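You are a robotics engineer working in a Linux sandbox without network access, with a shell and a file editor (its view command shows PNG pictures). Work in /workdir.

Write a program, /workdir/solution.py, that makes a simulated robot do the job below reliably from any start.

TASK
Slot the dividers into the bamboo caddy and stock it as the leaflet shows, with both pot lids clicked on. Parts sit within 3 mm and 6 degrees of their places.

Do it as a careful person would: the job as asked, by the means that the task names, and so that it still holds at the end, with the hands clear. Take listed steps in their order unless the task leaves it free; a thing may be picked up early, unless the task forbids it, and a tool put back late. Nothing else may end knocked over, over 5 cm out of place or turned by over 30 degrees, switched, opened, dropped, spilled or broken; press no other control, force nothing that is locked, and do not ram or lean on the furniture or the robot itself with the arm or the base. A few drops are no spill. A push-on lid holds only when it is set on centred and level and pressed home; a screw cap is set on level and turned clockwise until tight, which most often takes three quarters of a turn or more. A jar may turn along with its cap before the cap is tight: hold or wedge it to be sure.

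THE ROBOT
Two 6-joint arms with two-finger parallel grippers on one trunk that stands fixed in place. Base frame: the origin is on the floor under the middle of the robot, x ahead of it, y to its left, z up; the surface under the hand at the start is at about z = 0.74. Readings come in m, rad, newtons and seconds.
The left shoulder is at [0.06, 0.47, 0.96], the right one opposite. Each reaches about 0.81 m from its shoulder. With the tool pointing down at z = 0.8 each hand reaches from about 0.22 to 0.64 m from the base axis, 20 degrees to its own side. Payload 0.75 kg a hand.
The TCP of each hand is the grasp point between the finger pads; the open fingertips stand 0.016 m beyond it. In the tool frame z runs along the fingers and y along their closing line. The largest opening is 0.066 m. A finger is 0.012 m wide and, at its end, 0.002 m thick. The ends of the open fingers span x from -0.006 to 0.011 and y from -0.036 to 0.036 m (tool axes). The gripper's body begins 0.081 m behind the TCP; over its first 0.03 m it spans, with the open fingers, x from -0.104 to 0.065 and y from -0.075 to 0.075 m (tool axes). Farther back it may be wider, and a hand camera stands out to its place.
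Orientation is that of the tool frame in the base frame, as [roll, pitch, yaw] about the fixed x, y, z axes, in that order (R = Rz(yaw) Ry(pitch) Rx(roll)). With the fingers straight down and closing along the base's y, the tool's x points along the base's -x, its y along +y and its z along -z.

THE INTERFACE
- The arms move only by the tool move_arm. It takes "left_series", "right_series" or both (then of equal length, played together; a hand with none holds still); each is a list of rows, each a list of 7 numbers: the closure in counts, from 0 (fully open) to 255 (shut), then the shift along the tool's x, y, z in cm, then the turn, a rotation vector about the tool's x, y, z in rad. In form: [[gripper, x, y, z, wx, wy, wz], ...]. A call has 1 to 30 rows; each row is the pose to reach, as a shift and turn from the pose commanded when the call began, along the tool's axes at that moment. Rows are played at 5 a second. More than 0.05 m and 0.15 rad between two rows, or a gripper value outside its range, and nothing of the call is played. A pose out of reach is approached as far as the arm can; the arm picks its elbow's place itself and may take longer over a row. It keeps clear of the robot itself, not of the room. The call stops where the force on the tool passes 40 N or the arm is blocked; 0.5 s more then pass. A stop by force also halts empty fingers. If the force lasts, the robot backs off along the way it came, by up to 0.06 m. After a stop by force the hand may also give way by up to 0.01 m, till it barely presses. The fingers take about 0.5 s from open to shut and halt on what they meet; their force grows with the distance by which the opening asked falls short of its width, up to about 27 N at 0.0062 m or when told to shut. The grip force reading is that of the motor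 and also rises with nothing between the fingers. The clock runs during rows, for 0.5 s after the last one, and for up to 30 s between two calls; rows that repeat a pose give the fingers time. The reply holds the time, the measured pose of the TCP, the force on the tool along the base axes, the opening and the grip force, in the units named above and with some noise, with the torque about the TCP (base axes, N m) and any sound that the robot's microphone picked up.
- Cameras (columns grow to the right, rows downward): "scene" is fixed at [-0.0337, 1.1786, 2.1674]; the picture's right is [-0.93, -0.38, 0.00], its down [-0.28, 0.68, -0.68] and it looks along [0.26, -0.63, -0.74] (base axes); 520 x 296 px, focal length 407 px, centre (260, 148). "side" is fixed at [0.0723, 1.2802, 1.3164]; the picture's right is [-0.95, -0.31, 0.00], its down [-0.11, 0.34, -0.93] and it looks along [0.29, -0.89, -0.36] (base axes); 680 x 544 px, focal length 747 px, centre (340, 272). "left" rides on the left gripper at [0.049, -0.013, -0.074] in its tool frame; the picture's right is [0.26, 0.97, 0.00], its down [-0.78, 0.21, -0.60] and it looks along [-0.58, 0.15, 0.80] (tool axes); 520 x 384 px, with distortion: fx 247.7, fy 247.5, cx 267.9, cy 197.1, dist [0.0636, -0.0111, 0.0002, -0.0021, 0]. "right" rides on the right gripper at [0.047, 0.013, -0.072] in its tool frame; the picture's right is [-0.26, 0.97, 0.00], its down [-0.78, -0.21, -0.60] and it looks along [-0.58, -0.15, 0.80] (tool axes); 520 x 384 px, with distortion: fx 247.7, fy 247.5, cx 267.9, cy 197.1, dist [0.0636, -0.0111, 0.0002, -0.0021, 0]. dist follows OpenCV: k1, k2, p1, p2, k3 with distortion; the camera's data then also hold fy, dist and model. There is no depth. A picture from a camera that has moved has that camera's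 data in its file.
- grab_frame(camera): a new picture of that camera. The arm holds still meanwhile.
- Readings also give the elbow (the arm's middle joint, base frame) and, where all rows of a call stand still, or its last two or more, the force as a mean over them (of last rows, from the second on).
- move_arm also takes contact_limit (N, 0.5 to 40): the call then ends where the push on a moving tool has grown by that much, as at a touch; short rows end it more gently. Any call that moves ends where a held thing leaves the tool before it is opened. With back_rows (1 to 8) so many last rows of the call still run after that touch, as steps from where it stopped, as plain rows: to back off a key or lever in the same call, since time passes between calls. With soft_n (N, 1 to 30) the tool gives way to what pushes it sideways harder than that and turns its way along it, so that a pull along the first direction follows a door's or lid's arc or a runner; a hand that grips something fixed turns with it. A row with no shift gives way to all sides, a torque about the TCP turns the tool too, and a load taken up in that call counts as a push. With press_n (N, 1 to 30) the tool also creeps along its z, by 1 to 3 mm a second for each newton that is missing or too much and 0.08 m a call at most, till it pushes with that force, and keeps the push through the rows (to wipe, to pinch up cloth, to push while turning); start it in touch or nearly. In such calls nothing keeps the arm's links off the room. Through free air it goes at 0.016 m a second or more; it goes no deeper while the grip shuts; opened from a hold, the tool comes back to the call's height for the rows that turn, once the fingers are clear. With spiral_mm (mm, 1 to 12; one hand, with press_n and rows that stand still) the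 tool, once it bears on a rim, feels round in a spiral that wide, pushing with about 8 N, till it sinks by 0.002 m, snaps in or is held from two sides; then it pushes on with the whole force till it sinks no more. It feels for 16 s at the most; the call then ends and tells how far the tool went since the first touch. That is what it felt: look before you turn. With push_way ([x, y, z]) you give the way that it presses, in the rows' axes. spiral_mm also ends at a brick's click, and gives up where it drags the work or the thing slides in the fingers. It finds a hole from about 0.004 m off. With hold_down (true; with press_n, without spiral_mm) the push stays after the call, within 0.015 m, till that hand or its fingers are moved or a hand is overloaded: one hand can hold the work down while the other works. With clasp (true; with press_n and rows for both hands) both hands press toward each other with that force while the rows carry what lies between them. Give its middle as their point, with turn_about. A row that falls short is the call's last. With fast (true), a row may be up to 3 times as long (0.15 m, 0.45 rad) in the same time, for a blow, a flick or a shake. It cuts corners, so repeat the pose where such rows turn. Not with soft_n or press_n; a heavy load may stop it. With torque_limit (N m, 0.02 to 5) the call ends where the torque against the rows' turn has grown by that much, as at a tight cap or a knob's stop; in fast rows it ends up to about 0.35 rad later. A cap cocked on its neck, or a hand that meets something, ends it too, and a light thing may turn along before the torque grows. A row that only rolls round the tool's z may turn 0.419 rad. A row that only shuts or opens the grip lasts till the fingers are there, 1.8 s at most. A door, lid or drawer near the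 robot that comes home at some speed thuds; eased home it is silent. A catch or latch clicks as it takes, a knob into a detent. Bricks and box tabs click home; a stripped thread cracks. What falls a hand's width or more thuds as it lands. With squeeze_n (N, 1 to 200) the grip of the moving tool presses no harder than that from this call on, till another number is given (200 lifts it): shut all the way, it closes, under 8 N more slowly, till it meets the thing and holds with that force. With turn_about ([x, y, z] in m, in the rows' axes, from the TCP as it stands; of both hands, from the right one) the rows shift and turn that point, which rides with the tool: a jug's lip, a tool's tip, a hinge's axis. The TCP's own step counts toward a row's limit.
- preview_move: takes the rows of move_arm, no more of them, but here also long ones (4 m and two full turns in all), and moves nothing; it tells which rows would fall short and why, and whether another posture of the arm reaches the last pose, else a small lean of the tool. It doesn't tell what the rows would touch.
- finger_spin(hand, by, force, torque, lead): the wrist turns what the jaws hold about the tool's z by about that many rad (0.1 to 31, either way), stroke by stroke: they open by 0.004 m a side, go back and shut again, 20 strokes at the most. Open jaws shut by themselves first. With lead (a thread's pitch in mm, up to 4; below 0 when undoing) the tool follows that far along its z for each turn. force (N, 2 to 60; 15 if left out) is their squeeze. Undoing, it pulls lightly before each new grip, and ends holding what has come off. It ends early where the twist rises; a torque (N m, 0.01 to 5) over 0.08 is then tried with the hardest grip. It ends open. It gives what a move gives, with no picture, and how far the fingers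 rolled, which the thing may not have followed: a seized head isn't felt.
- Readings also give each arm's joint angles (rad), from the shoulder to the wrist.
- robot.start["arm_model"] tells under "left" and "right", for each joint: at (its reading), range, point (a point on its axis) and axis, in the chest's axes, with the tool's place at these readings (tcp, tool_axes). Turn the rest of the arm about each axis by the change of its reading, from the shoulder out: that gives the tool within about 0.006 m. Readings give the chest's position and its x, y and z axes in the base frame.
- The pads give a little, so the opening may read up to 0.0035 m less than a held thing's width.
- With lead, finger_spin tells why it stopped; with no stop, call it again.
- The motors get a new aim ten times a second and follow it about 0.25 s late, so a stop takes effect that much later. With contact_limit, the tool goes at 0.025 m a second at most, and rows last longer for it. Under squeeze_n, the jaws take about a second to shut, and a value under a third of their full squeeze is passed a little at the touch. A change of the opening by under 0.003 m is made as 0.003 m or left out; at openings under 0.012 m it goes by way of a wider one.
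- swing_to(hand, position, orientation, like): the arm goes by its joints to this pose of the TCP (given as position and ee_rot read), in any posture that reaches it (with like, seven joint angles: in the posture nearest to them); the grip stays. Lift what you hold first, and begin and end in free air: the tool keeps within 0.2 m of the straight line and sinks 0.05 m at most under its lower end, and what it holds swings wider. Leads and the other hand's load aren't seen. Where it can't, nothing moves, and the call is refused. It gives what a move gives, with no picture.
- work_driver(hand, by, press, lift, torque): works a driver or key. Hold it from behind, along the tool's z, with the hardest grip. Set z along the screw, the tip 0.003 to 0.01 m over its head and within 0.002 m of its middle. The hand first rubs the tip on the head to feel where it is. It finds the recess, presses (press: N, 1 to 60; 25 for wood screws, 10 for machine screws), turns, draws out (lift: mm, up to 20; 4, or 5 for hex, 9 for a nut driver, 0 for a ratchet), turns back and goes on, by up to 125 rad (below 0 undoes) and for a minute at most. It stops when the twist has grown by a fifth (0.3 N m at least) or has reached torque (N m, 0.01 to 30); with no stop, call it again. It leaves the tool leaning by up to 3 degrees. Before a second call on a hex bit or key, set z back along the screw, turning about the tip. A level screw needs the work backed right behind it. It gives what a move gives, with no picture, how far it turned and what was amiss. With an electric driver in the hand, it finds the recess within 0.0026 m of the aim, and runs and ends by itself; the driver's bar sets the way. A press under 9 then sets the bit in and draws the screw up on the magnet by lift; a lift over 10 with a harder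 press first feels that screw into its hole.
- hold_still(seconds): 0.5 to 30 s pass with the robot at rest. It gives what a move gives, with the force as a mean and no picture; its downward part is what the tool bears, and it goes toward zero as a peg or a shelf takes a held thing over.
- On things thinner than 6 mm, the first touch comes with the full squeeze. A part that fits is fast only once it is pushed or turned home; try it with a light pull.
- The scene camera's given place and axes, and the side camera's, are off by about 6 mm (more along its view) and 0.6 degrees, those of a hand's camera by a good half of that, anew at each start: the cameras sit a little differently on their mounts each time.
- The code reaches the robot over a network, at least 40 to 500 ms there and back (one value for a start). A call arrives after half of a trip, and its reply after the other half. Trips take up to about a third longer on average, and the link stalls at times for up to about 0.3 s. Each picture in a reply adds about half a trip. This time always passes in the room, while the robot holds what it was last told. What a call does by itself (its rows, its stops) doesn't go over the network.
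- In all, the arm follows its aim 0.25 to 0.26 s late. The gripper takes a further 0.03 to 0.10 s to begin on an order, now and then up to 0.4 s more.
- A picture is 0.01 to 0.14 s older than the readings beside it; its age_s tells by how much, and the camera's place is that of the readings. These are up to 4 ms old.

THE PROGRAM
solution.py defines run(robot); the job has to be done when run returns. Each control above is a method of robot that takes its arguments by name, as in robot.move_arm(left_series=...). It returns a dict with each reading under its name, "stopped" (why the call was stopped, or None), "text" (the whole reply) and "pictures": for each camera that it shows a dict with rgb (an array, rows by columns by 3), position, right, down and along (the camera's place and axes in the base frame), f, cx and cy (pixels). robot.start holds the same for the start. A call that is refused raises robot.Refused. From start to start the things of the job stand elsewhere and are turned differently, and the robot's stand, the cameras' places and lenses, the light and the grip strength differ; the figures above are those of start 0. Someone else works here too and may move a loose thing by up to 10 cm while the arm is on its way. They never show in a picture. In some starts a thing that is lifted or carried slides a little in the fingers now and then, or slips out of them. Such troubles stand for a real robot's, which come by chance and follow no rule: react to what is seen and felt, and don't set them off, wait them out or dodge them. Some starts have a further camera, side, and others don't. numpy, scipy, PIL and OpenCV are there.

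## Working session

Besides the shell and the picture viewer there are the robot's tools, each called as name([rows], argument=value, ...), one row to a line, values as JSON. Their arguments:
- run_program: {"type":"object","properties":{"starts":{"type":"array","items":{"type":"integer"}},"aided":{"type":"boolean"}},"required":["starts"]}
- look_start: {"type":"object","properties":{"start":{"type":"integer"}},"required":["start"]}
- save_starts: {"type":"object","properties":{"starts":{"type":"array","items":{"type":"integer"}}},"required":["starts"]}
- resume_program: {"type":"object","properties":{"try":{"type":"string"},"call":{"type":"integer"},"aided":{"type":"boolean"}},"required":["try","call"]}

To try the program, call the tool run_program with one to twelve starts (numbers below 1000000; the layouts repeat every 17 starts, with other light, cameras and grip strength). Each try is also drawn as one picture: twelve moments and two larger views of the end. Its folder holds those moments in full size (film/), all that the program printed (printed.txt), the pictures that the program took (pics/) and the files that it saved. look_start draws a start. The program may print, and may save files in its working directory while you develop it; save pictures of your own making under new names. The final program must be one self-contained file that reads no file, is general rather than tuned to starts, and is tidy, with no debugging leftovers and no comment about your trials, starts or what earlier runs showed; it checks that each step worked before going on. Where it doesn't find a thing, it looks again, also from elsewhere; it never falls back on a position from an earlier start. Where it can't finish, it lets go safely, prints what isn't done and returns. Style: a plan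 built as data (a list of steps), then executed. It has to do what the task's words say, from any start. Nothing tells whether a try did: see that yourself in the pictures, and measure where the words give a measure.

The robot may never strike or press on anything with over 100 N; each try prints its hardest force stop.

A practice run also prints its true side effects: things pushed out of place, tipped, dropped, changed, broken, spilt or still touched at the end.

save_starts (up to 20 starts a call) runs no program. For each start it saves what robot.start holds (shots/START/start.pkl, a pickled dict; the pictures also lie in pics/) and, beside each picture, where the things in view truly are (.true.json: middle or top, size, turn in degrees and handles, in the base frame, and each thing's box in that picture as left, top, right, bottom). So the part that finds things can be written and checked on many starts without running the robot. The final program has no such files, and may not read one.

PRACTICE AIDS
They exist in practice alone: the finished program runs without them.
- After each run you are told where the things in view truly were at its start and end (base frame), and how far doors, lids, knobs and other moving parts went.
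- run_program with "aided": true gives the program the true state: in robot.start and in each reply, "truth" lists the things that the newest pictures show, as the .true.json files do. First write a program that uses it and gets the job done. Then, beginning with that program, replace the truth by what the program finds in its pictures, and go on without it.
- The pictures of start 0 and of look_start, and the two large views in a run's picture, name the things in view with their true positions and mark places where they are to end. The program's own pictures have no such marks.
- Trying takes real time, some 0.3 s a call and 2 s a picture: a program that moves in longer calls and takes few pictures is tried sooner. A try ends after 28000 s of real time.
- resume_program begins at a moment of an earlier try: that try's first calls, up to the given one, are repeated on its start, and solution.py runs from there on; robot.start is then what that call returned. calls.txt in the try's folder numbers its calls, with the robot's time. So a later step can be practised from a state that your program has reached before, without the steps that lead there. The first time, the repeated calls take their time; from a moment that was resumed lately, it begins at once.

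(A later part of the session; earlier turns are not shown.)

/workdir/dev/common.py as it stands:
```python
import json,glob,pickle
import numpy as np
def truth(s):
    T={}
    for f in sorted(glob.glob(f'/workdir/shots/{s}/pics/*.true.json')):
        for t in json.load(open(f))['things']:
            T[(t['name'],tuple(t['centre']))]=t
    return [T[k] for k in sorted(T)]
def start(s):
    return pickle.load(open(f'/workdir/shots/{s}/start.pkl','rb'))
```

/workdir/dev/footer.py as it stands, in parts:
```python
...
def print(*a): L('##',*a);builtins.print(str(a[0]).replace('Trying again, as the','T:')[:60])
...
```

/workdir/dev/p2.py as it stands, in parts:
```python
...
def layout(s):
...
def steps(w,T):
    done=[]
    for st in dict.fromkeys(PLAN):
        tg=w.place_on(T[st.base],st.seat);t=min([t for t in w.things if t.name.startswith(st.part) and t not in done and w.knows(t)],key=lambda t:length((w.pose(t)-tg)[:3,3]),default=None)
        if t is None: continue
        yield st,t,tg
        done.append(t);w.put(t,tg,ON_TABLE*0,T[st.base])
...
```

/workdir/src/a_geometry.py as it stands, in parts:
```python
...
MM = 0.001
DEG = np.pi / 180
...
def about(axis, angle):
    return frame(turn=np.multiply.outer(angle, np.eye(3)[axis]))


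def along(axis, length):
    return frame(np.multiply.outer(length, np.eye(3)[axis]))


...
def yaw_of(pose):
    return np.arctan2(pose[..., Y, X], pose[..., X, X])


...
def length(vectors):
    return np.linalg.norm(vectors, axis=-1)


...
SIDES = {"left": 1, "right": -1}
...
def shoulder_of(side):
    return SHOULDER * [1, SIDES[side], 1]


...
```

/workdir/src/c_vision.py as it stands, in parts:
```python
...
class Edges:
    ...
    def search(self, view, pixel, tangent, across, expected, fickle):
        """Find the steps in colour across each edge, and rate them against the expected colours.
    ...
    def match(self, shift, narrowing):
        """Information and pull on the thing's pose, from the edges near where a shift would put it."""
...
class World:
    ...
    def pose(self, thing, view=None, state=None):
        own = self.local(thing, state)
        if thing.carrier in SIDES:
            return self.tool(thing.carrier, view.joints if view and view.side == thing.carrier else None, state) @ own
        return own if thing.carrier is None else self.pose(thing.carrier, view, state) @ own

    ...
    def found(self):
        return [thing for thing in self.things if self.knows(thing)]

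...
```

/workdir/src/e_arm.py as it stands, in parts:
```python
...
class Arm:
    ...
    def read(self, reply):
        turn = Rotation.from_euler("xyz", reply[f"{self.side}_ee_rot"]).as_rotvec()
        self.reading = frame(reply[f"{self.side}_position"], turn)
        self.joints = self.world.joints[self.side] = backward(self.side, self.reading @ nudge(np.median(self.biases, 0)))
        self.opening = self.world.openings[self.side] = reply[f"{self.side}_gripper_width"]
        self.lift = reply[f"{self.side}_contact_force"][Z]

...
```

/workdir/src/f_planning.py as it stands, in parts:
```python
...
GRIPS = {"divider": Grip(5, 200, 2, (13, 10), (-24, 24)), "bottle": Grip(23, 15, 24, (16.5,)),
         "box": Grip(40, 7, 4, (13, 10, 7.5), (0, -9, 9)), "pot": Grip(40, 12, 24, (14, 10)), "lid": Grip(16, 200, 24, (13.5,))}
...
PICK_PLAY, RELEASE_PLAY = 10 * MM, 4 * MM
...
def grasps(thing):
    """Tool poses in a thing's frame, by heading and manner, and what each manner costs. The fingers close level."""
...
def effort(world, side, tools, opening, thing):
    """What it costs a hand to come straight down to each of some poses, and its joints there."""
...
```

```bash
cd /workdir && grep -n -B22 -A14 "arm was stopped" runs/019_start0/log.txt | cut -c1-260; echo ......; grep -n -B32 -A3 "pad pot sticks" runs/019_start8/log.txt | cut -c1-200
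```

```text
405-  look 142 r padpot=62 | rel [0.3 0.6 1.0 -0.5 -0.7 0.3] | err [-2.3 3.6 1.4] tilt 0 z [8.0 66.0]
406-PICK lid 2 left tilt 37 ^ [-1.9 7.0 30.9] call 635 t 1401.8
407-  look 143 l lid2=100 | err [-4.2 2.2 -0.1] tilt 0 z [0.0 28.0]
408-    reach z=56.8 [-0.2 -0.8 0.2 0.1 0.0 0.1] F [0 0 5]
409-  look 144 l lid2=96 | err [-4.1 2.2 -0.1] tilt 0 z [0.0 28.0]
410-    reach z=46.8 [1.0 0.4 -0.0 -0.1 0.0 -0.0] F [0 2 6]
411-    trim 1
412-    reach z=36.8 [-0.5 1.8 -0.0 0.0 0.0 -0.3] F [-1  2  5]
413-    reach z=30.8 [0.8 -0.5 0.5 0.1 0.3 -0.0] F [-7 -1  7]
414-    fingers -> 15.2 27.0
415-    reach z=51.0 [-1.4 0.3 -0.0 -0.9 -0.4 -0.1] F [ -1  -2 -10]
416-PLACE lid 2 swab pot [0.0 0.0 51.0] call 651
417-  look 145 l longd=10 showergel=13 lid2=56 | rel [-3.6 0.9 24.0 4.1 1.5 -0.0] hand [-0.3 1.0 0.9 0.9] | err [-2.7 3.5 1.3] tilt 1 z [83.0 112.0]
418-  look 146 r lid2=78 | rel [-3.6 1.4 24.1 4.1 1.5 -0.0] hand [-0.3 1.0 0.9 0.9] | err [-2.4 3.6 1.4] tilt 1 z [83.0 112.0]
419-    reach z=74.4 [-0.4 -0.3 2.3 -0.0 0.1 2.5] F [ 16 -14  -5]
420-    trim 2
421-  look 147 r lid2=87 | rel [0.3 0.2 11.4 0.2 -0.3 2.5] hand [-0.4 1.5 0.9 1.1] | err [-2.0 3.6 0.7] tilt 4 z [70.0 101.0]
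422-    trim 1
423-  look 148 r lid2=86 | rel [0.4 -0.9 10.5 0.5 0.0 2.5] hand [-0.4 1.7 0.8 1.2] | err [-2.7 3.3 0.8] tilt 4 z [69.0 100.0]
424-    dip 7.6 went 4.7 [ 2 -2  6]
425-  look 149 r lid2=80 | rel [-0.5 -0.8 5.4 -0.2 0.0 2.5] hand [-0.4 1.4 0.5 1.0] | err [-2.4 3.6 -0.2] tilt 4 z [64.0 95.0]
426-   text: stopped in row 3 (left hand): the force on the tool passed its limit at 40 N (the readings are from after the stop); the commanded pose is now the measured one
427:## Trying again, as the left arm was stopped: stopped in row 3 (left hand): the force on the tool passed its limit at 40 N (the readings are from after the stop); the commanded pose is now the measured one.
428-    reach z=142.3 [13.1 -1.8 -11.6 0.5 1.5 0.1] F [ 1 -1 -8]
429-PLACE lid 2 swab pot [0.0 0.0 51.0] call 673
430-  look 150 l longd=16 lid2=65 | rel [-1.5 -3.6 27.5 -5.6 -1.0 -0.1] hand [-0.1 -0.9 1.2 -0.2] | err [-2.7 3.1 0.8] tilt 8 z [84.0 118.0]
431-  look 151 r lid2=85 | rel [0.0 -2.2 27.4 -5.5 -0.9 -0.1] hand [-0.1 -0.9 1.2 -0.2] | err [-2.7 3.2 0.7] tilt 8 z [84.0 118.0]
432-    reach z=74.4 [-0.8 1.3 -0.7 -0.2 -0.1 -6.3] F [-22  16   1]
433-    trim 9
434-  look 152 r lid2=68 | rel [0.7 -0.3 13.2 1.1 -0.4 -7.2] hand [-0.3 0.1 0.8 0.2] | err [-1.9 3.4 0.6] tilt 3 z [72.0 103.0]
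435-    trim 8
436-  look 153 r lid2=72 | rel [1.5 -0.5 12.1 0.1 -0.7 -5.0] hand [-0.2 -0.3 1.0 0.2] | err [-2.4 3.5 0.5] tilt 5 z [70.0 101.0]
437-    trim 4
438-  look 154 r lid2=72 | rel [1.0 0.0 12.4 0.6 -0.3 -4.5] hand [-0.3 0.1 0.7 0.4] | err [-1.8 3.0 0.8] tilt 5 z [70.0 102.0]
439-    dip 9.5 went 7.4 [-15  12   3]
440-  look 155 r bathcubebox=44 lid2=80 | rel [-1.6 0.5 4.9 0.3 0.2 -4.8] hand [-0.2 -0.1 0.7 0.2] | err [-1.9 3.2 0.3] tilt 5 z [63.0 95.0]
441-   text: heard: snap
......
338-  look 120 r swabpot=71 | rel [1.0 -0.9 1.0 0.2 0.0 0.0] | err [1.5 3.8 1.3] tilt 0 z [8.0 66.0]
339-PICK pad pot left tilt 22 v [-2.7 4.6 66.3] call 547 t 1191.5
340-  look 121 l padpot=75 | err [-1.7 4.8 0.0] tilt 0 z [0.0 58.0]
341-    reach z=92.3 [0.8 0.4 -1.9 -0.2 0.2 0.2] F [3 1 5]
342-  look 122 l padpot=68 | err [-1.8 4.6 0.1] tilt 0 z [0.0 58.0]
343-    reach z=82.3 [-0.1 -1.2 1.6 0.8 0.1 0.4] F [-1  0  4]
344-    trim 2
345-    reach z=72.3 [-0.4 1.2 -1.1 -0.2 0.1 0.0] F [10  4 -5]
346-    reach z=66.3 [0.9 -0.2 1.6 0.4 0.1 -0.1] F [-1 -2  4]
347-    fingers -> 39.2 10.1
348-    reach z=83.7 [1.5 -0.1 1.0 0.5 0.3 -0.1] F [ -3  -1 -10]
349-PLACE pad pot caddy [76.5 -25.5 8.0] call 562
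350-  look 123 l shortd3=31 padpot=56 | rel [-0.8 -2.0 57.5 -0.9 -0.5 -0.4] hand [0.5 -0.7 0.2 -0.7] | err [1.7 4.4 1.0] tilt 1 z [65.0 124.0]
351-  look 124 r shortd1=32 padpot=71 | rel [-1.2 -1.6 57.9 -0.8 -0.3 -0.3] hand [0.2 -0.4 0.5 -0.5] | err [1.7 5.2 1.4] tilt 1 z [65.0 124.0]
352-    reach z=51.5 [-1.7 2.3 -3.1 0.6 0.6 -0.1] F [-10   5   2]
353-    trim 5
354-    dip 6.1 went 4.2 [-5  2  3]
355-    reach z=35.5 [0.9 0.5 3.6 -0.0 0.2 -0.1] F [1 1 4]
356-  look 125 r padpot=31 | rel [0.9 0.6 30.6 -0.0 0.2 -0.0] hand [0.2 -0.4 0.5 -0.5] | err [1.6 5.4 1.1] tilt 1 z [38.0 97.0]
357-    reach z=18.5 [1.4 -0.7 3.8 -0.1 -0.4 0.0] F [ 3 -1  4]
358-    reach z=7.0 [2.6 -0.6 5.4 -0.1 -0.4 -0.1] F [ 5 -2  5]
359-  look 126 r shortd1=38 padpot=39 | rel [2.6 -0.4 3.9 -0.1 -0.4 -0.0] hand [0.2 -0.4 0.5 -0.5] | err [2.2 5.6 1.4] tilt 1 z [11.0 70.0]
360-    reach z=18.3 [-2.5 -0.8 -2.7 -0.1 0.5 0.1] F [ 9 -5 -8]
361-    reach z=7.0 [2.3 -0.3 3.1 -0.1 -0.4 0.1] F [ 6 -2  3]
362-  look 127 r padpot=33 | rel [2.3 -0.2 1.6 -0.1 -0.4 0.1] hand [0.2 -0.4 0.5 -0.5] | err [2.0 4.9 1.1] tilt 1 z [8.0 67.0]
363-    reach z=16.0 [-0.6 -0.5 -1.5 -0.0 0.1 0.1] F [13 -6 -7]
364-    reach z=7.0 [0.6 0.4 2.6 0.2 -0.1 -0.4] F [-11   6   5]
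365-  look 128 r padpot=43 | rel [1.5 -1.4 2.1 -1.6 -1.2 -0.5] hand [1.2 -2.2 1.3 -1.5] | err [1.9 4.2 2.5] tilt 2 z [8.0 67.0]
366-    reach z=16.5 [-0.3 0.5 -0.6 0.1 0.2 0.1] F [-3  2 -8]
367-    reach z=7.0 [1.5 0.2 4.1 0.0 -0.3 -0.3] F [-5  2  3]
368-  look 129 r shortd1=41 padpot=32 | rel [1.5 0.2 2.6 0.0 -0.3 -0.3] hand [1.2 -2.2 1.3 -1.5] | err [1.6 4.6 2.1] tilt 3 z [7.0 68.0]
369-    reach z=17.0 [1.9 -0.1 2.0 -0.1 -0.3 0.1] F [ 20 -10  -6]
370:## Trying again, as the pad pot sticks on its way down.
371-    reach z=131.6 [0.3 -1.0 2.3 0.0 0.1 0.0] F [-2  1 -8]
372-PLACE pad pot caddy [76.5 -25.5 8.0] call 591
373-  look 130 l shortd3=36 padpot=62 | rel [1.4 2.1 58.8 2.4 0.2 -0.2] hand [0.8 0.0 0.4 -1.0] | err [2.0 5.4 1.3] tilt 3 z [65.0 126.0]
```

```bash
cd /workdir && grep -n -B42 -A3 "short divider 1 sticks" runs/019_start3/log.txt | cut -c1-200
```

```text
35-    reach z=73.8 [-1.0 0.9 1.8 0.1 -0.2 0.1] F [-4  4  4]
36-  look 14 l shortd1=91 | err [-8.1 1.4 0.2] tilt 0 z [6.0 42.0]
37-    reach z=63.9 [-0.4 0.2 0.7 0.0 -0.0 0.4] F [-2  4  4]
38-    trim 2
39-    reach z=53.9 [-0.5 -0.6 1.4 0.0 0.2 0.2] F [10 -9 -7]
40-    reach z=47.9 [-0.5 0.0 0.3 -0.2 -0.2 0.1] F [-5  5  5]
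41-    fingers -> 4.0 26.6
42-    reach z=67.2 [-0.3 0.5 -0.6 0.1 -0.1 0.1] F [ 11 -15  -9]
43-PLACE short divider 1 caddy [-51.0 0.0 8.0] call 118
44-  look 15 l  | rel [-1.1 0.4 57.1 0.1 0.1 -0.3] hand [-0.0 0.0 -0.0 0.0] | err [-4.9 1.3 0.0] tilt 0 z [64.0 101.0]
45-  look 16 r shortd1=80 | rel [-1.5 0.4 57.2 0.3 -0.0 -0.2] hand [-0.4 0.2 0.1 -0.1] | err [-5.2 1.6 0.2] tilt 0 z [64.0 101.0]
46-    reach z=51.0 [-2.7 2.5 -5.7 0.9 0.4 -0.1] F [-10  20   5]
47-    trim 3
48-  look 17 r shortd1=84 | rel [-0.2 -1.0 36.7 -0.5 0.4 0.2] hand [-0.2 0.1 -0.1 -0.1] | err [-4.9 2.3 0.8] tilt 1 z [44.0 80.0]
49-    dip 5.1 went 1.9 [ 1 -4  5]
50-    reach z=35.0 [1.0 -0.5 6.3 -0.3 0.6 0.3] F [-15  28   6]
51-  look 18 r shortd1=78 | rel [0.8 -0.2 33.5 -0.2 -0.1 0.2] hand [-0.2 0.1 0.1 -0.7] | err [-5.8 1.6 0.5] tilt 0 z [41.0 77.0]
52-    reach z=56.0 [0.2 -1.4 7.3 -0.6 -0.1 -0.0] F [ 10 -18  -7]
53-  look 19 l  | rel [0.1 -1.4 55.5 -0.4 -0.2 -0.1] hand [-0.2 0.1 0.1 -0.7] | err [-5.6 0.9 0.6] tilt 1 z [62.0 100.0]
54-  look 20 r shortd1=88 | rel [0.3 -1.0 55.9 -0.3 -0.4 0.0] hand [0.0 0.4 0.4 -1.0] | err [-5.4 1.1 0.9] tilt 1 z [62.0 100.0]
55-    reach z=51.1 [-0.4 0.3 2.7 0.3 0.1 0.3] F [-14  28   4]
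56-    trim 3
57-  look 21 r shortd1=80 | rel [1.2 -0.6 38.0 0.1 -0.6 -0.2] hand [0.6 0.3 0.6 -1.1] | err [-5.7 2.1 1.1] tilt 1 z [44.0 82.0]
58-    dip 6.5 went 5.3 [-3  3  4]
59-    reach z=35.1 [0.8 -0.8 3.3 0.0 -0.2 0.2] F [-14  30   6]
60-  look 22 r shortd1=86 | rel [0.5 -0.7 30.6 0.1 -0.4 0.2] hand [0.5 0.4 0.9 -1.3] | err [-5.2 1.0 0.7] tilt 1 z [37.0 74.0]
61-    reach z=26.1 [-0.3 0.4 1.2 0.1 -0.2 0.3] F [ 1 -2  4]
62-  look 23 r shortd1=86 | rel [-0.1 0.4 18.6 0.1 -0.2 0.3] hand [0.8 0.3 0.3 -1.3] | err [-5.5 2.1 0.7] tilt 1 z [26.0 63.0]
63-    reach z=17.1 [0.6 -0.7 -2.4 0.0 -0.2 -0.0] F [  5 -11   1]
64-  look 24 r shortd1=74 | rel [0.1 -0.7 7.0 0.1 -0.4 -0.0] hand [0.4 0.3 0.7 -1.5] | err [-5.3 1.1 1.1] tilt 1 z [14.0 51.0]
65-    reach z=6.6 [2.3 -2.0 6.2 -0.4 -0.9 0.3] F [-4  9  6]
66-  look 25 r shortd1=71 | rel [0.3 -0.9 4.5 -0.3 -0.7 -0.0] hand [0.2 0.4 0.6 -1.3] | err [-5.7 0.8 0.7] tilt 1 z [11.0 49.0]
67-    reach z=18.7 [1.7 -1.8 4.4 -0.4 -0.8 0.1] F [  8 -16 -10]
68-    reach z=6.6 [2.3 -4.2 6.2 -0.9 -0.7 0.2] F [-10  18   5]
69-  look 26 r shortd1=68 | rel [0.0 -0.9 4.4 -0.9 -0.3 -0.1] hand [0.8 0.4 0.4 -0.9] | err [-4.4 1.3 0.6] tilt 1 z [11.0 48.0]
70-    reach z=18.6 [1.2 -0.6 2.4 -0.1 0.1 -0.1] F [-14  27   4]
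71-    reach z=6.6 [1.1 -2.3 7.2 -0.5 0.2 -0.2] F [ 3 -7  4]
72-  look 27 r shortd1=72 | rel [-0.5 -0.6 5.8 -0.5 0.5 -0.3] hand [0.3 0.5 0.5 -0.7] | err [-4.8 1.8 0.9] tilt 1 z [13.0 49.0]
73-    reach z=19.9 [3.7 -6.8 15.6 -2.1 -0.3 -0.2] F [ 17 -33  -9]
74-    reach z=6.6 [-1.0 -3.7 6.9 -0.6 -0.4 -0.6] F [ 5 -8  3]
75-  look 28 r shortd1=72 | rel [-0.3 -0.4 5.0 -0.6 0.4 0.5] hand [0.3 0.5 0.0 0.2] | err [-4.7 1.8 0.1] tilt 1 z [12.0 49.0]
76-    reach z=19.1 [-1.6 3.4 7.1 0.4 0.4 0.4] F [  9 -18  -9]
77:## Trying again, as the short divider 1 sticks on its way down.
78-    reach z=117.3 [14.5 0.3 -12.9 -1.2 1.3 -0.8] F [ 1 -3 -5]
79-PLACE short divider 1 short rest [0.0 -40.0 6.0] call 160
80-  look 29 l  | rel [-3.4 5.6 36.5 0.7 -0.1 0.4] hand [0.3 0.5 0.1 0.2] | err [-8.1 -0.3 0.7] tilt 0 z [42.0 78.0]
```

```bash
cd /workdir && sed -n 28,34p runs/019_start3/log.txt | cut -c1-200; grep -n -E "^PICK|^PLACE|^##" runs/019_start3/log.txt | cut -c1-140 | head -40; cd dev; python p2.py 0 1 2 3 4 5 6 7 8 9 10 11 12 13 14 15 16
```

```text
    reach z=6.5 [-0.3 0.6 2.0 -0.3 0.0 -0.2] F [-15 -13   6]
  look 10 l longd=90 | rel [0.4 0.4 0.7 -0.3 -0.2 -0.1] hand [1.5 0.2 1.9 -1.1] | err [-6.3 2.7 0.6] tilt 0 z [8.0 44.0]
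    reach z=71.1 [0.1 -0.3 -0.6 -0.1 0.2 -0.1] F [11 10 -8]
  look 11 r longd=92 | rel [0.1 0.1 -0.0 0.0 -0.0 -0.0] | err [-5.5 2.6 -0.0] tilt 0 z [8.0 44.0]
  look 12 l longd=80 | rel [0.1 0.1 0.0 0.0 -0.0 -0.0] | err [-5.2 2.4 0.0] tilt 0 z [8.0 44.0]
PICK short divider 1 left tilt 44 ^ [-34.3 0.0 41.7] call 103 t 223.5
  look 13 l shortd1=92 | err [-8.2 1.3 0.2] tilt 0 z [6.0 42.0]
2:PICK long divider right tilt 22 ^ [-28.3 0.0 40.1] call 57 t 116.6
12:PLACE long divider caddy [0.0 0.0 8.0] call 74
33:PICK short divider 1 left tilt 44 ^ [-34.3 0.0 41.7] call 103 t 223.5
43:PLACE short divider 1 caddy [-51.0 0.0 8.0] call 118
77:## Trying again, as the short divider 1 sticks on its way down.
79:PLACE short divider 1 short rest [0.0 -40.0 6.0] call 160
137:## Trying again, as the short divider 1 doesn't go in.
140:PLACE short divider 1 short rest [0.0 -40.0 6.0] call 235
152:PICK short divider 1 left tilt 0 v [24.0 0.0 39.0] call 257 t 535.6
162:PLACE short divider 1 long rest [0.0 0.0 6.0] call 271
194:PICK short divider 1 right tilt 12 v [-26.3 0.0 40.5] call 316 t 654.4
204:PLACE short divider 1 caddy [-51.0 0.0 8.0] call 331
231:PICK short divider 2 left tilt 37 ^ [-31.5 0.0 39.4] call 367 t 754.7
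241:PLACE short divider 2 caddy [0.0 0.0 8.0] call 383
259:PICK short divider 3 left tilt 22 ^ [-28.3 0.0 40.1] call 412 t 855.2
269:PLACE short divider 3 caddy [51.0 0.0 8.0] call 426
287:PICK shampoo right tilt 12 v [-1.7 1.0 91.0] call 454 t 945.0
297:PLACE shampoo caddy [-76.5 25.5 8.0] call 468
311:PICK conditioner right tilt 22 ^ [-0.9 -3.4 90.6] call 488 t 1015.8
321:PLACE conditioner caddy [-25.5 25.5 8.0] call 503
335:PICK shower gel right tilt 30 ^ [-2.5 -4.3 90.4] call 522 t 1085.9
345:PLACE shower gel caddy [25.5 25.5 8.0] call 536
362:PICK lotion right tilt 37 v [-3.7 -6.5 91.7] call 558 t 1153.4
372:PLACE lotion caddy [76.5 25.5 8.0] call 576
389:PICK shower cap box right tilt 30 v [0.0 1.3 68.4] call 603 t 1256.1
399:PLACE shower cap box caddy [-25.5 -25.5 8.0] call 617
419:## Trying again, as no hand can bring the bath cube box to its place.
421:## Trying again, as no hand can bring the bath cube box to its place.
422:## Trying again, as no hand can bring the bath cube box to its place.
423:## Trying again, as no hand can bring the bath cube box to its place.
424:## Trying again, as no hand can bring the bath cube box to its place.
425:## Trying again, as no hand can bring the bath cube box to its place.
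426:## Trying again, as no hand can bring the bath cube box to its place.
427:## Trying again, as no hand can bring the bath cube box to its place.
428:## Stopping, as the bath cube box could not be put in its place.
429:## Not done: lotion on the caddy, bath cube box on the caddy, swab pot on the caddy, pad pot on the caddy, lid on the swab pot, lid on t
0 [0.49 0.04] 99 lon 1.0/1.0 sho 1.0/1.6 sho 1.0/1.6 sho 1.0/1.2 sha 0.0/0.4 con 0.0/0.4 sho 0.0/0.1 lot 0.0/0.0 sho 0.1/4.7 bat 0.0/3.2 swa 0.0/2.9 pad 0.0/0.7 lid 0.1/1.1 lid 0.1/0.4
1 [0.46 0.06] -91 lon 1.0/0.9 sho 1.0/1.1 sho 1.0/1.2 sho 1.0/1.5 sha 0.0/0.1 con 0.0/0.2 sho 0.0/0.6 lot 0.0/0.5 sho 0.0/0.2 bat 0.0/2.8 swa 0.0/0.6 pad 1.4/0.6 lid 0.1/0.3 lid 0.1/0.5
2 [ 0.33 -0.04] 90 lon 2.4/0.8 sho 1.0/1.1 sho 1.0/1.1 sho 1.1/1.1 sha 0.2/0.0 con 0.0/0.0 sho 0.0/0.0 lot 0.0/0.0 sho 0.1/0.2 bat 0.0/2.7 swa 0.0/0.6 pad 0.0/0.6 lid 0.2/0.3 lid 0.1/0.3
3 [ 0.53 -0.02] 81 lon 1.0/1.6 sho 1.0/1.5 sho 1.0/3.0 sho 1.0/1.9 sha 0.0/0.1 con 0.0/0.6 sho 0.1/0.8 lot 0.0/0.4 sho 0.0/5.3 bat 0.0/inf swa 0.0/1.6 pad 0.1/3.2 lid 0.1/0.7 lid 0.4/1.3
missing 4 pot lid
4 [0.52 0.01] 109 lon 1.0/1.4 sho 1.0/1.5 sho 1.0/1.9 sho 1.0/1.9 sha 3.0/0.4 con 0.0/0.8 sho 1.8/0.5 lot 0.3/0.1 sho 0.0/5.9 bat 0.0/4.0 swa 0.6/3.5 pad 0.0/1.1 lid 1.4/1.2
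5 [0.41 0.08] -90 lon 1.1/0.8 sho 1.0/1.1 sho 1.0/1.1 sho 1.1/1.1 sha 0.0/0.0 con 0.0/0.0 sho 0.5/0.1 lot 0.0/0.4 sho 0.5/0.2 bat 0.0/2.6 swa 0.1/0.6 pad 0.0/0.6 lid 0.1/0.3 lid 0.1/0.4
6 [ 0.38 -0.05] -78 lon 1.1/0.8 sho 1.0/1.1 sho 1.0/1.1 sho 1.0/1.1 sha 0.2/0.1 con 0.2/0.1 sho 0.0/0.1 lot 1.2/0.0 sho 0.0/0.2 bat 0.0/2.6 swa 0.0/0.6 pad 0.5/0.6 lid 0.1/0.3 lid 0.1/0.3
7 [ 0.47 -0.01] 170 lon 1.0/1.2 sho 1.0/1.9 sho 1.0/1.5 sho 1.0/1.2 sha 0.0/0.8 con 0.0/0.4 sho 0.0/0.3 lot 0.0/0.1 sho 0.0/1.7 bat 0.1/3.0 swa 0.0/3.0 pad 0.1/0.6 lid 0.6/1.4 lid 0.2/0.4
8 [0.47 0.16] 12 lon 1.1/0.8 sho 1.0/1.1 sho 1.0/1.1 sho 1.0/1.1 sha 0.0/0.0 con 0.0/0.0 sho 0.0/0.0 lot 0.1/0.1 sho 0.0/0.2 bat 0.0/2.7 swa 0.0/0.6 pad 0.0/2.0 lid 0.1/0.3 lid 0.2/0.5
9 [0.41 0.15] -95 lon 1.1/0.8 sho 1.0/1.1 sho 1.0/1.1 sho 1.0/1.1 sha 0.0/0.0 con 0.0/0.0 sho 0.0/0.0 lot 0.1/0.1 sho 0.0/0.2 bat 0.0/2.6 swa 0.0/0.6 pad 0.0/0.6 lid 0.1/0.3 lid 0.2/0.3
10 [ 0.38 -0.02] -90 lon 1.1/0.8 sho 1.0/1.1 sho 1.0/1.1 sho 1.1/1.1 sha 1.1/0.1 con 0.4/0.2 sho 0.0/0.1 lot 0.0/0.0 sho 0.0/0.3 bat 0.3/2.6 swa 0.1/0.6 pad 0.0/0.6 lid 0.2/0.3 lid 0.1/0.3
11 [0.44 0.06] 96 lon 1.0/0.8 sho 1.0/1.5 sho 1.0/1.1 sho 1.0/1.1 sha 1.2/0.1 con 0.7/0.1 sho 0.0/0.0 lot 0.0/0.0 sho 0.0/1.6 bat 0.2/2.7 swa 0.0/1.9 pad 0.0/0.6 lid 0.2/0.7 lid 0.2/0.3
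12 [ 0.47 -0.01] -80 lon 1.0/1.2 sho 1.0/1.2 sho 1.0/1.5 sho 1.0/1.2 sha 0.0/0.2 con 0.0/0.7 sho 0.0/0.6 lot 0.4/0.4 sho inf/0.9 bat 0.0/2.9 swa 0.4/0.6 pad 0.4/0.6 lid 0.1/0.4 lid 0.2/0.4
13 [ 0.47 -0.08] 102 lon 1.0/0.8 sho 1.0/1.1 sho 1.0/1.1 sho 1.0/1.2 sha 0.9/0.0 con 0.4/0.0 sho 0.0/0.1 lot 0.0/0.4 sho 0.1/0.4 bat 0.1/2.9 swa 0.0/0.8 pad 0.5/1.6 lid 1.2/0.4 lid 0.1/0.9
14 [0.4  0.03] 103 lon 1.0/0.8 sho 1.0/1.2 sho 1.1/1.1 sho 2.4/1.1 sha 0.0/0.1 con 0.0/0.1 sho 0.1/0.0 lot 1.2/0.0 sho 0.2/1.6 bat 0.0/2.7 swa 0.0/1.6 pad 0.0/0.6 lid 0.1/0.4 lid 0.1/0.3
15 [ 0.52 -0.09] 174 lon 1.0/1.0 sho 1.0/2.2 sho 1.0/1.2 sho 1.1/1.1 sha 0.0/0.7 con 0.0/0.4 sho 0.4/0.1 lot 0.1/0.0 sho 0.0/3.0 bat 0.0/2.9 swa 0.4/7.1 pad 0.1/1.0 lid 0.3/1.5 lid 0.1/0.4
16 [0.52 0.11] 110 lon 1.0/0.9 sho 1.0/2.5 sho 1.0/1.2 sho 1.0/1.1 sha 0.0/0.7 con 0.1/0.3 sho 1.3/0.1 lot 0.1/0.0 sho 0.0/3.2 bat 0.0/2.8 swa 0.0/3.9 pad 0.0/0.6 lid 0.1/1.3 lid 0.1/0.3
```

View /workdir/runs/019_start3/film.png

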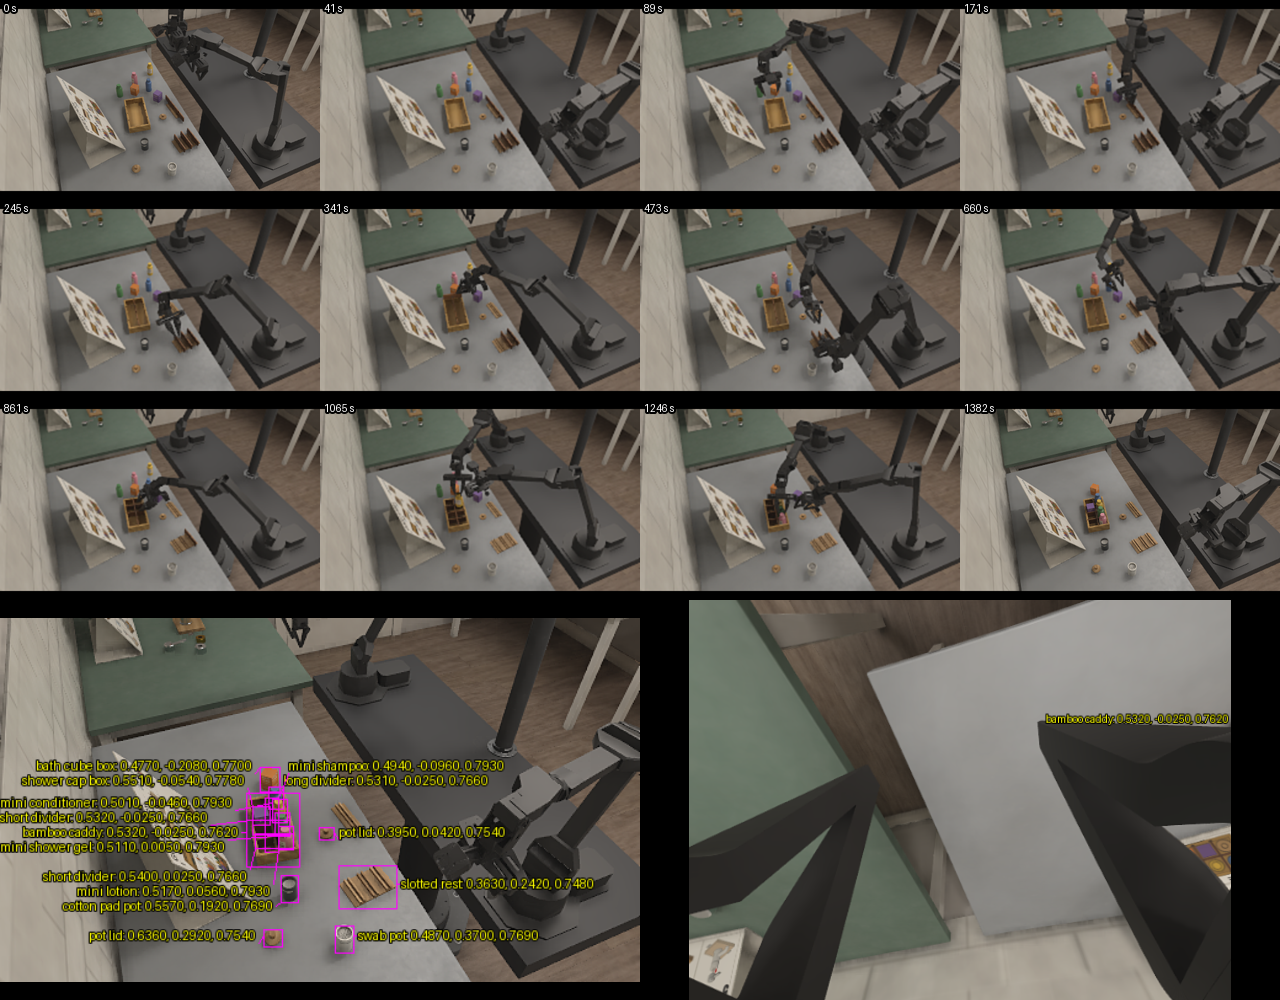

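```bash
cd /workdir/dev && cat > p3.py <<'EOF'
from p2 import *
R={}
for s in range(17):
    w,T=layout(s)
    for t in w.found():
        p=w.pose(t);d=min(length((p[:3,3]-shoulder_of(sd))[:2]) for sd in SIDES)
        R.setdefault(t.kind,[]).append((d,p[0,3],p[1,3],yaw_of(p)/DEG,s))
for k,v in R.items():
    v=np.array(v);print(k,'x',v[:,1].min().round(2),v[:,1].max().round(2),'y',v[:,2].min().round(2),v[:,2].max().round(2),'dmin',v[:,0].min().round(2))
    print(v[np.argsort(-v[:,0])[:4]].round(3))
EOF
python p3.py
```

```text
missing 4 pot lid
caddy x 0.33 0.53 y -0.09 0.16 dmin 0.48
[[  0.65   0.52   0.01 109.     4.  ]
 [  0.65   0.53  -0.02  81.     3.  ]
 [  0.62   0.47  -0.01 -80.    12.  ]
 [  0.62   0.47  -0.01 170.     7.  ]]
rest x 0.21 0.41 y -0.15 0.36 dmin 0.23
[[   0.55    0.37   -0.01  -75.      4.  ]
 [   0.55    0.34   -0.    -90.     12.  ]
 [   0.52    0.31    0.02  -84.      3.  ]
 [   0.49    0.3    -0.05 -101.      1.  ]]
divider x 0.21 0.45 y -0.15 0.37 dmin 0.2
[[   0.55    0.37   -0.01  -75.      4.  ]
 [   0.55    0.34   -0.    -90.     12.  ]
 [   0.52    0.31    0.02  -84.      3.  ]
 [   0.49    0.3    -0.05 -101.      1.  ]]
bottle x 0.21 0.68 y -0.5 0.2 dmin 0.25
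[[   0.74    0.68    0.07 -175.      4.  ]
 [   0.7     0.65   -0.09   13.      4.  ]
 [   0.69    0.61   -0.06   20.     16.  ]
 [   0.68    0.58    0.03 -113.     11.  ]]
box x 0.26 0.63 y -0.44 0.12 dmin 0.3
[[   0.7     0.6     0.02 -179.     12.  ]
 [   0.6     0.51   -0.07 -179.      5.  ]
 [   0.59    0.63   -0.29  106.     11.  ]
 [   0.59    0.54    0.12   66.     14.  ]]
pot x 0.28 0.64 y 0.04 0.56 dmin 0.24
[[   0.68    0.61    0.07 -112.      1.  ]
 [   0.64    0.63    0.19   96.      4.  ]
 [   0.64    0.64    0.2    95.     13.  ]
 [   0.63    0.52    0.04  121.      6.  ]]
lid x 0.25 0.72 y -0.0 0.5 dmin 0.2
[[   0.69    0.72    0.28 -166.      4.  ]
 [   0.67    0.6     0.07 -166.     13.  ]
 [   0.64    0.64    0.2    82.      7.  ]
 [   0.6     0.64    0.29   52.      3.  ]]
```

```bash
cd /workdir/dev && cat > p4.py <<'EOF'
from p2 import *
for s in map(int,sys.argv[1:]):
    w,T=layout(s);o=[]
    for st,t,tg in steps(w,T):
        if t.kind not in('box','pot'): continue
        H,aw=grasps(t);g=GRIPS[t.kind];R=[]
        for d in (0,6,12,18):
            R.append(min((effort(w,sd,along(Z,d*MM)@tg@H,g.width*MM+RELEASE_PLAY,t)[0]+aw).min() for sd in SIDES))
        o.append('%s %.1f %.1f %.1f %.1f |'%(t.name[:3],*R))
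    print(s,' '.join(o))
w,T=layout(12);t=T['shower cap box'];H,aw=grasps(t)
for sk in (-30,-15,0,15,30,45): print(sk,[(effort(w,sd,w.pose(t)@about(Z,sk*DEG)@H,.066,t)[0]+aw).min().round(1) for sd in SIDES])
EOF
python p4.py 0 1 3 4 7 12 15 16
```

```text
0 sho 4.7 3.0 2.0 1.5 | bat 3.2 1.9 1.2 1.0 | swa 2.9 2.2 1.5 1.1 | pad 0.7 0.7 0.5 0.4 |
1 sho 0.2 0.1 0.0 0.0 | bat 2.8 1.5 0.8 0.6 | swa 0.6 0.4 0.3 0.3 | pad 0.6 0.5 0.4 0.4 |
3 sho 5.3 3.3 2.5 1.7 | bat inf 7.2 4.5 3.5 | swa 1.6 1.3 0.9 0.7 | pad 3.2 2.3 1.4 1.3 |
missing 4 pot lid
4 sho 5.9 3.6 2.6 1.8 | bat 4.0 2.5 1.9 1.2 | swa 3.5 2.5 1.8 1.1 | pad 1.1 1.1 0.8 0.7 |
7 sho 1.7 1.6 1.6 1.2 | bat 3.0 1.7 1.0 0.8 | swa 3.0 2.3 1.6 1.5 | pad 0.6 0.4 0.4 0.3 |
12 sho 0.9 0.8 0.8 0.8 | bat 2.9 1.5 0.9 0.7 | swa 0.6 0.4 0.4 0.3 | pad 0.6 0.4 0.4 0.3 |
15 sho 3.0 2.1 1.4 1.3 | bat 2.9 1.6 0.9 0.7 | swa 7.1 4.5 3.5 2.4 | pad 1.0 0.9 0.5 0.4 |
16 sho 3.2 1.9 1.3 1.1 | bat 2.8 1.5 0.8 0.7 | swa 3.9 3.3 2.5 2.1 | pad 0.6 0.4 0.3 0.3 |
-30 [np.float64(1.7), np.float64(2.8)]
-15 [np.float64(2.0), np.float64(4.5)]
0 [np.float64(3.3), np.float64(inf)]
15 [np.float64(2.9), np.float64(3.0)]
30 [np.float64(1.8), np.float64(2.5)]
45 [np.float64(1.7), np.float64(2.4)]
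```

```bash
cd /workdir/dev && cat > p4.py <<'EOF'
from p2 import *
w,T=layout(12)
for st,t,tg in steps(w,T):
  if t.kind=='box':
    H,aw=grasps(t)
    for sk in (-30,-15,0,15,30,45): print(sk,[float((effort(w,sd,w.pose(t)@about(Z,sk*DEG)@H,o,t)[0]+aw).min().round(1)) for sd in SIDES for o in (.05,.066)])
    break
EOF
python p4.py; ls /workdir/pics | head -50
```

```text
-30 [4.7, 4.7, inf, inf]
-15 [inf, inf, inf, inf]
0 [inf, inf, inf, inf]
15 [3.0, 3.0, inf, inf]
30 [2.3, 2.3, inf, inf]
45 [3.8, 5.2, inf, inf]
a.png
b.png
lay.png
side0.png
side1.png
side2.png
```

```bash
cd /workdir && cat > dev/lg.py <<'EOF'
import re,sys,glob,collections
R=collections.defaultdict(list)
for f in sorted(glob.glob(f'/workdir/runs/{sys.argv[1]}_*/log.txt')):
    L=open(f).read().split('\n');name=None
    for i,l in enumerate(L):
        if l.startswith('PLACE'): name=re.match(r'PLACE (.*?) (caddy|swab pot|pad pot|None|long rest|short rest) \[',l).group(1).replace('divider','d').replace(' ','')
        if l.startswith('PICK') and name and L[i-1].startswith('  look'):
            s=[int(m.group(1)) for x in L[i-3:i] if (m:=re.search(name+r'=(\d+)',x)) and x.startswith('  look')]
            R[name.rstrip('123')].append(max(s[-2:] or [0]));name=None
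for k,v in R.items(): print(k,sorted(v))
EOF
python dev/lg.py 019; grep -h -A9 "^INSPECT" runs/019_start{1,2,5,7,8,10}/log.txt | grep -v -E "lid|^--|^PICK|##|look" | cut -c1-70 | paste - - - | column -t | cut -c1-200
```

```text
longd [75, 87, 89, 89, 91, 92, 93, 94, 96, 96]
shortd [71, 79, 79, 80, 80, 80, 82, 83, 87, 88, 88, 88, 89, 89, 89, 90, 90, 90, 90, 90, 90, 91, 91, 92, 92, 92, 92, 92, 93, 93, 93, 95, 96, 96, 97]
shampoo [52, 78, 82, 83, 85, 91, 92, 92, 93, 93, 98, 98]
conditioner [75, 80, 81, 83, 84, 87, 89, 93, 95, 96, 96, 97]
showergel [66, 68, 72, 78, 79, 79, 83, 85, 85, 88, 90, 90, 92, 97]
lotion [82, 86, 86, 90, 92, 94, 94, 98, 98]
showercapbox [79, 85, 88, 89, 95, 96, 96, 100]
bathcubebox [76, 84, 84, 86, 91, 93, 94, 98, 100]
swabpot [62, 85, 86, 90, 93, 94, 94, 95, 95, 96, 100]
padpot [53, 58, 60, 60, 62, 63, 65, 69, 77]
lid [69, 73, 76, 79, 82, 82, 88, 90]bash: column: command not found
```

```bash
cd /workdir && for s in 0 1 2 5 6 7 8 10; do echo -n "$s: "; grep -m1 -A8 "^INSPECT" runs/019_start$s/log.txt | tail -8 | sed -E 's/^ +([a-z]{3})[a-z ]* \[([^ ]+) ([^ ]+) ([^ ]+) .*/\1(\2 \3)/' | tr '\n' ' '; echo; done; grep -B7 -m1 "^INSPECT" runs/019_start7/log.txt | cut -c1-200
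```

```text
0: sha(0.7 -1.0) con(1.9 -1.1) sho(0.4 -1.8) lot(0.3 0.7) sho(-0.2 1.0) bat(0.9 -0.0) swa(1.5 3.5) pad(-0.8 3.5) 
1: sha(-0.9 -2.6) con(0.5 -0.7) sho(0.3 0.2) lot(-2.1 0.2) sho(0.5 0.8) bat(-1.4 0.3) swa(-0.1 -2.8) pad(-2.8 -1.8) 
2: sha(-0.8 -0.6) con(2.2 1.5) sho(3.6 1.5) lot(1.4 -0.7) sho(0.6 -0.9) bat(1.1 -0.4) swa(0.6 -0.3) pad(1.3 2.4) 
5: sha(-1.2 -0.5) con(1.9 -1.1) sho(3.9 -0.4) lot(-1.3 -0.9) sho(-0.7 -0.8) bat(-1.6 -0.4) swa(0.6 -2.4) pad(-1.7 -1.5) 
6: sha(-1.7 0.7) con(-0.5 -0.4) sho(-0.8 0.5) lot(0.2 0.2) sho(-0.9 0.3) bat(-0.0 -0.4) swa(-3.4 -1.0) pad(-1.1 0.7) 
7: sha(0.5 -0.3) con(0.8 1.0) sho(-0.0 0.4) lot(0.6 -1.4) sho(-0.4 -0.0) bat(0.7 1.3) swa(1.2 2.4) pad(0.3 -3.6) 
8: sha(0.0 -1.1) con(-0.8 -0.5) sho(-1.3 -0.8) lot(-0.5 -1.5) sho(0.4 -0.4) bat(0.2 -2.0) swa(-2.3 1.0) pad(-1.6 0.9) 
10: sha(1.5 -0.4) con(1.8 -1.2) sho(-0.8 -0.3) lot(-1.6 1.3) sho(-0.0 0.7) bat(0.3 -0.1) swa(1.3 -0.7) pad(-0.6 2.1) 
  look 132 r  | rel [0.0 0.1 0.0 -0.1 0.0 0.0] | err [-3.0 1.2 0.5] tilt 0 z [59.0 87.0]
  look 133 l lid1=42
  look 134 l shortd2=30
  look 135 l padpot=3 lid1=30
  look 136 r shortd2=38
  look 137 r 
  look 138 r shortd2=40 padpot=3 lid2=26
INSPECT False call 645
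```

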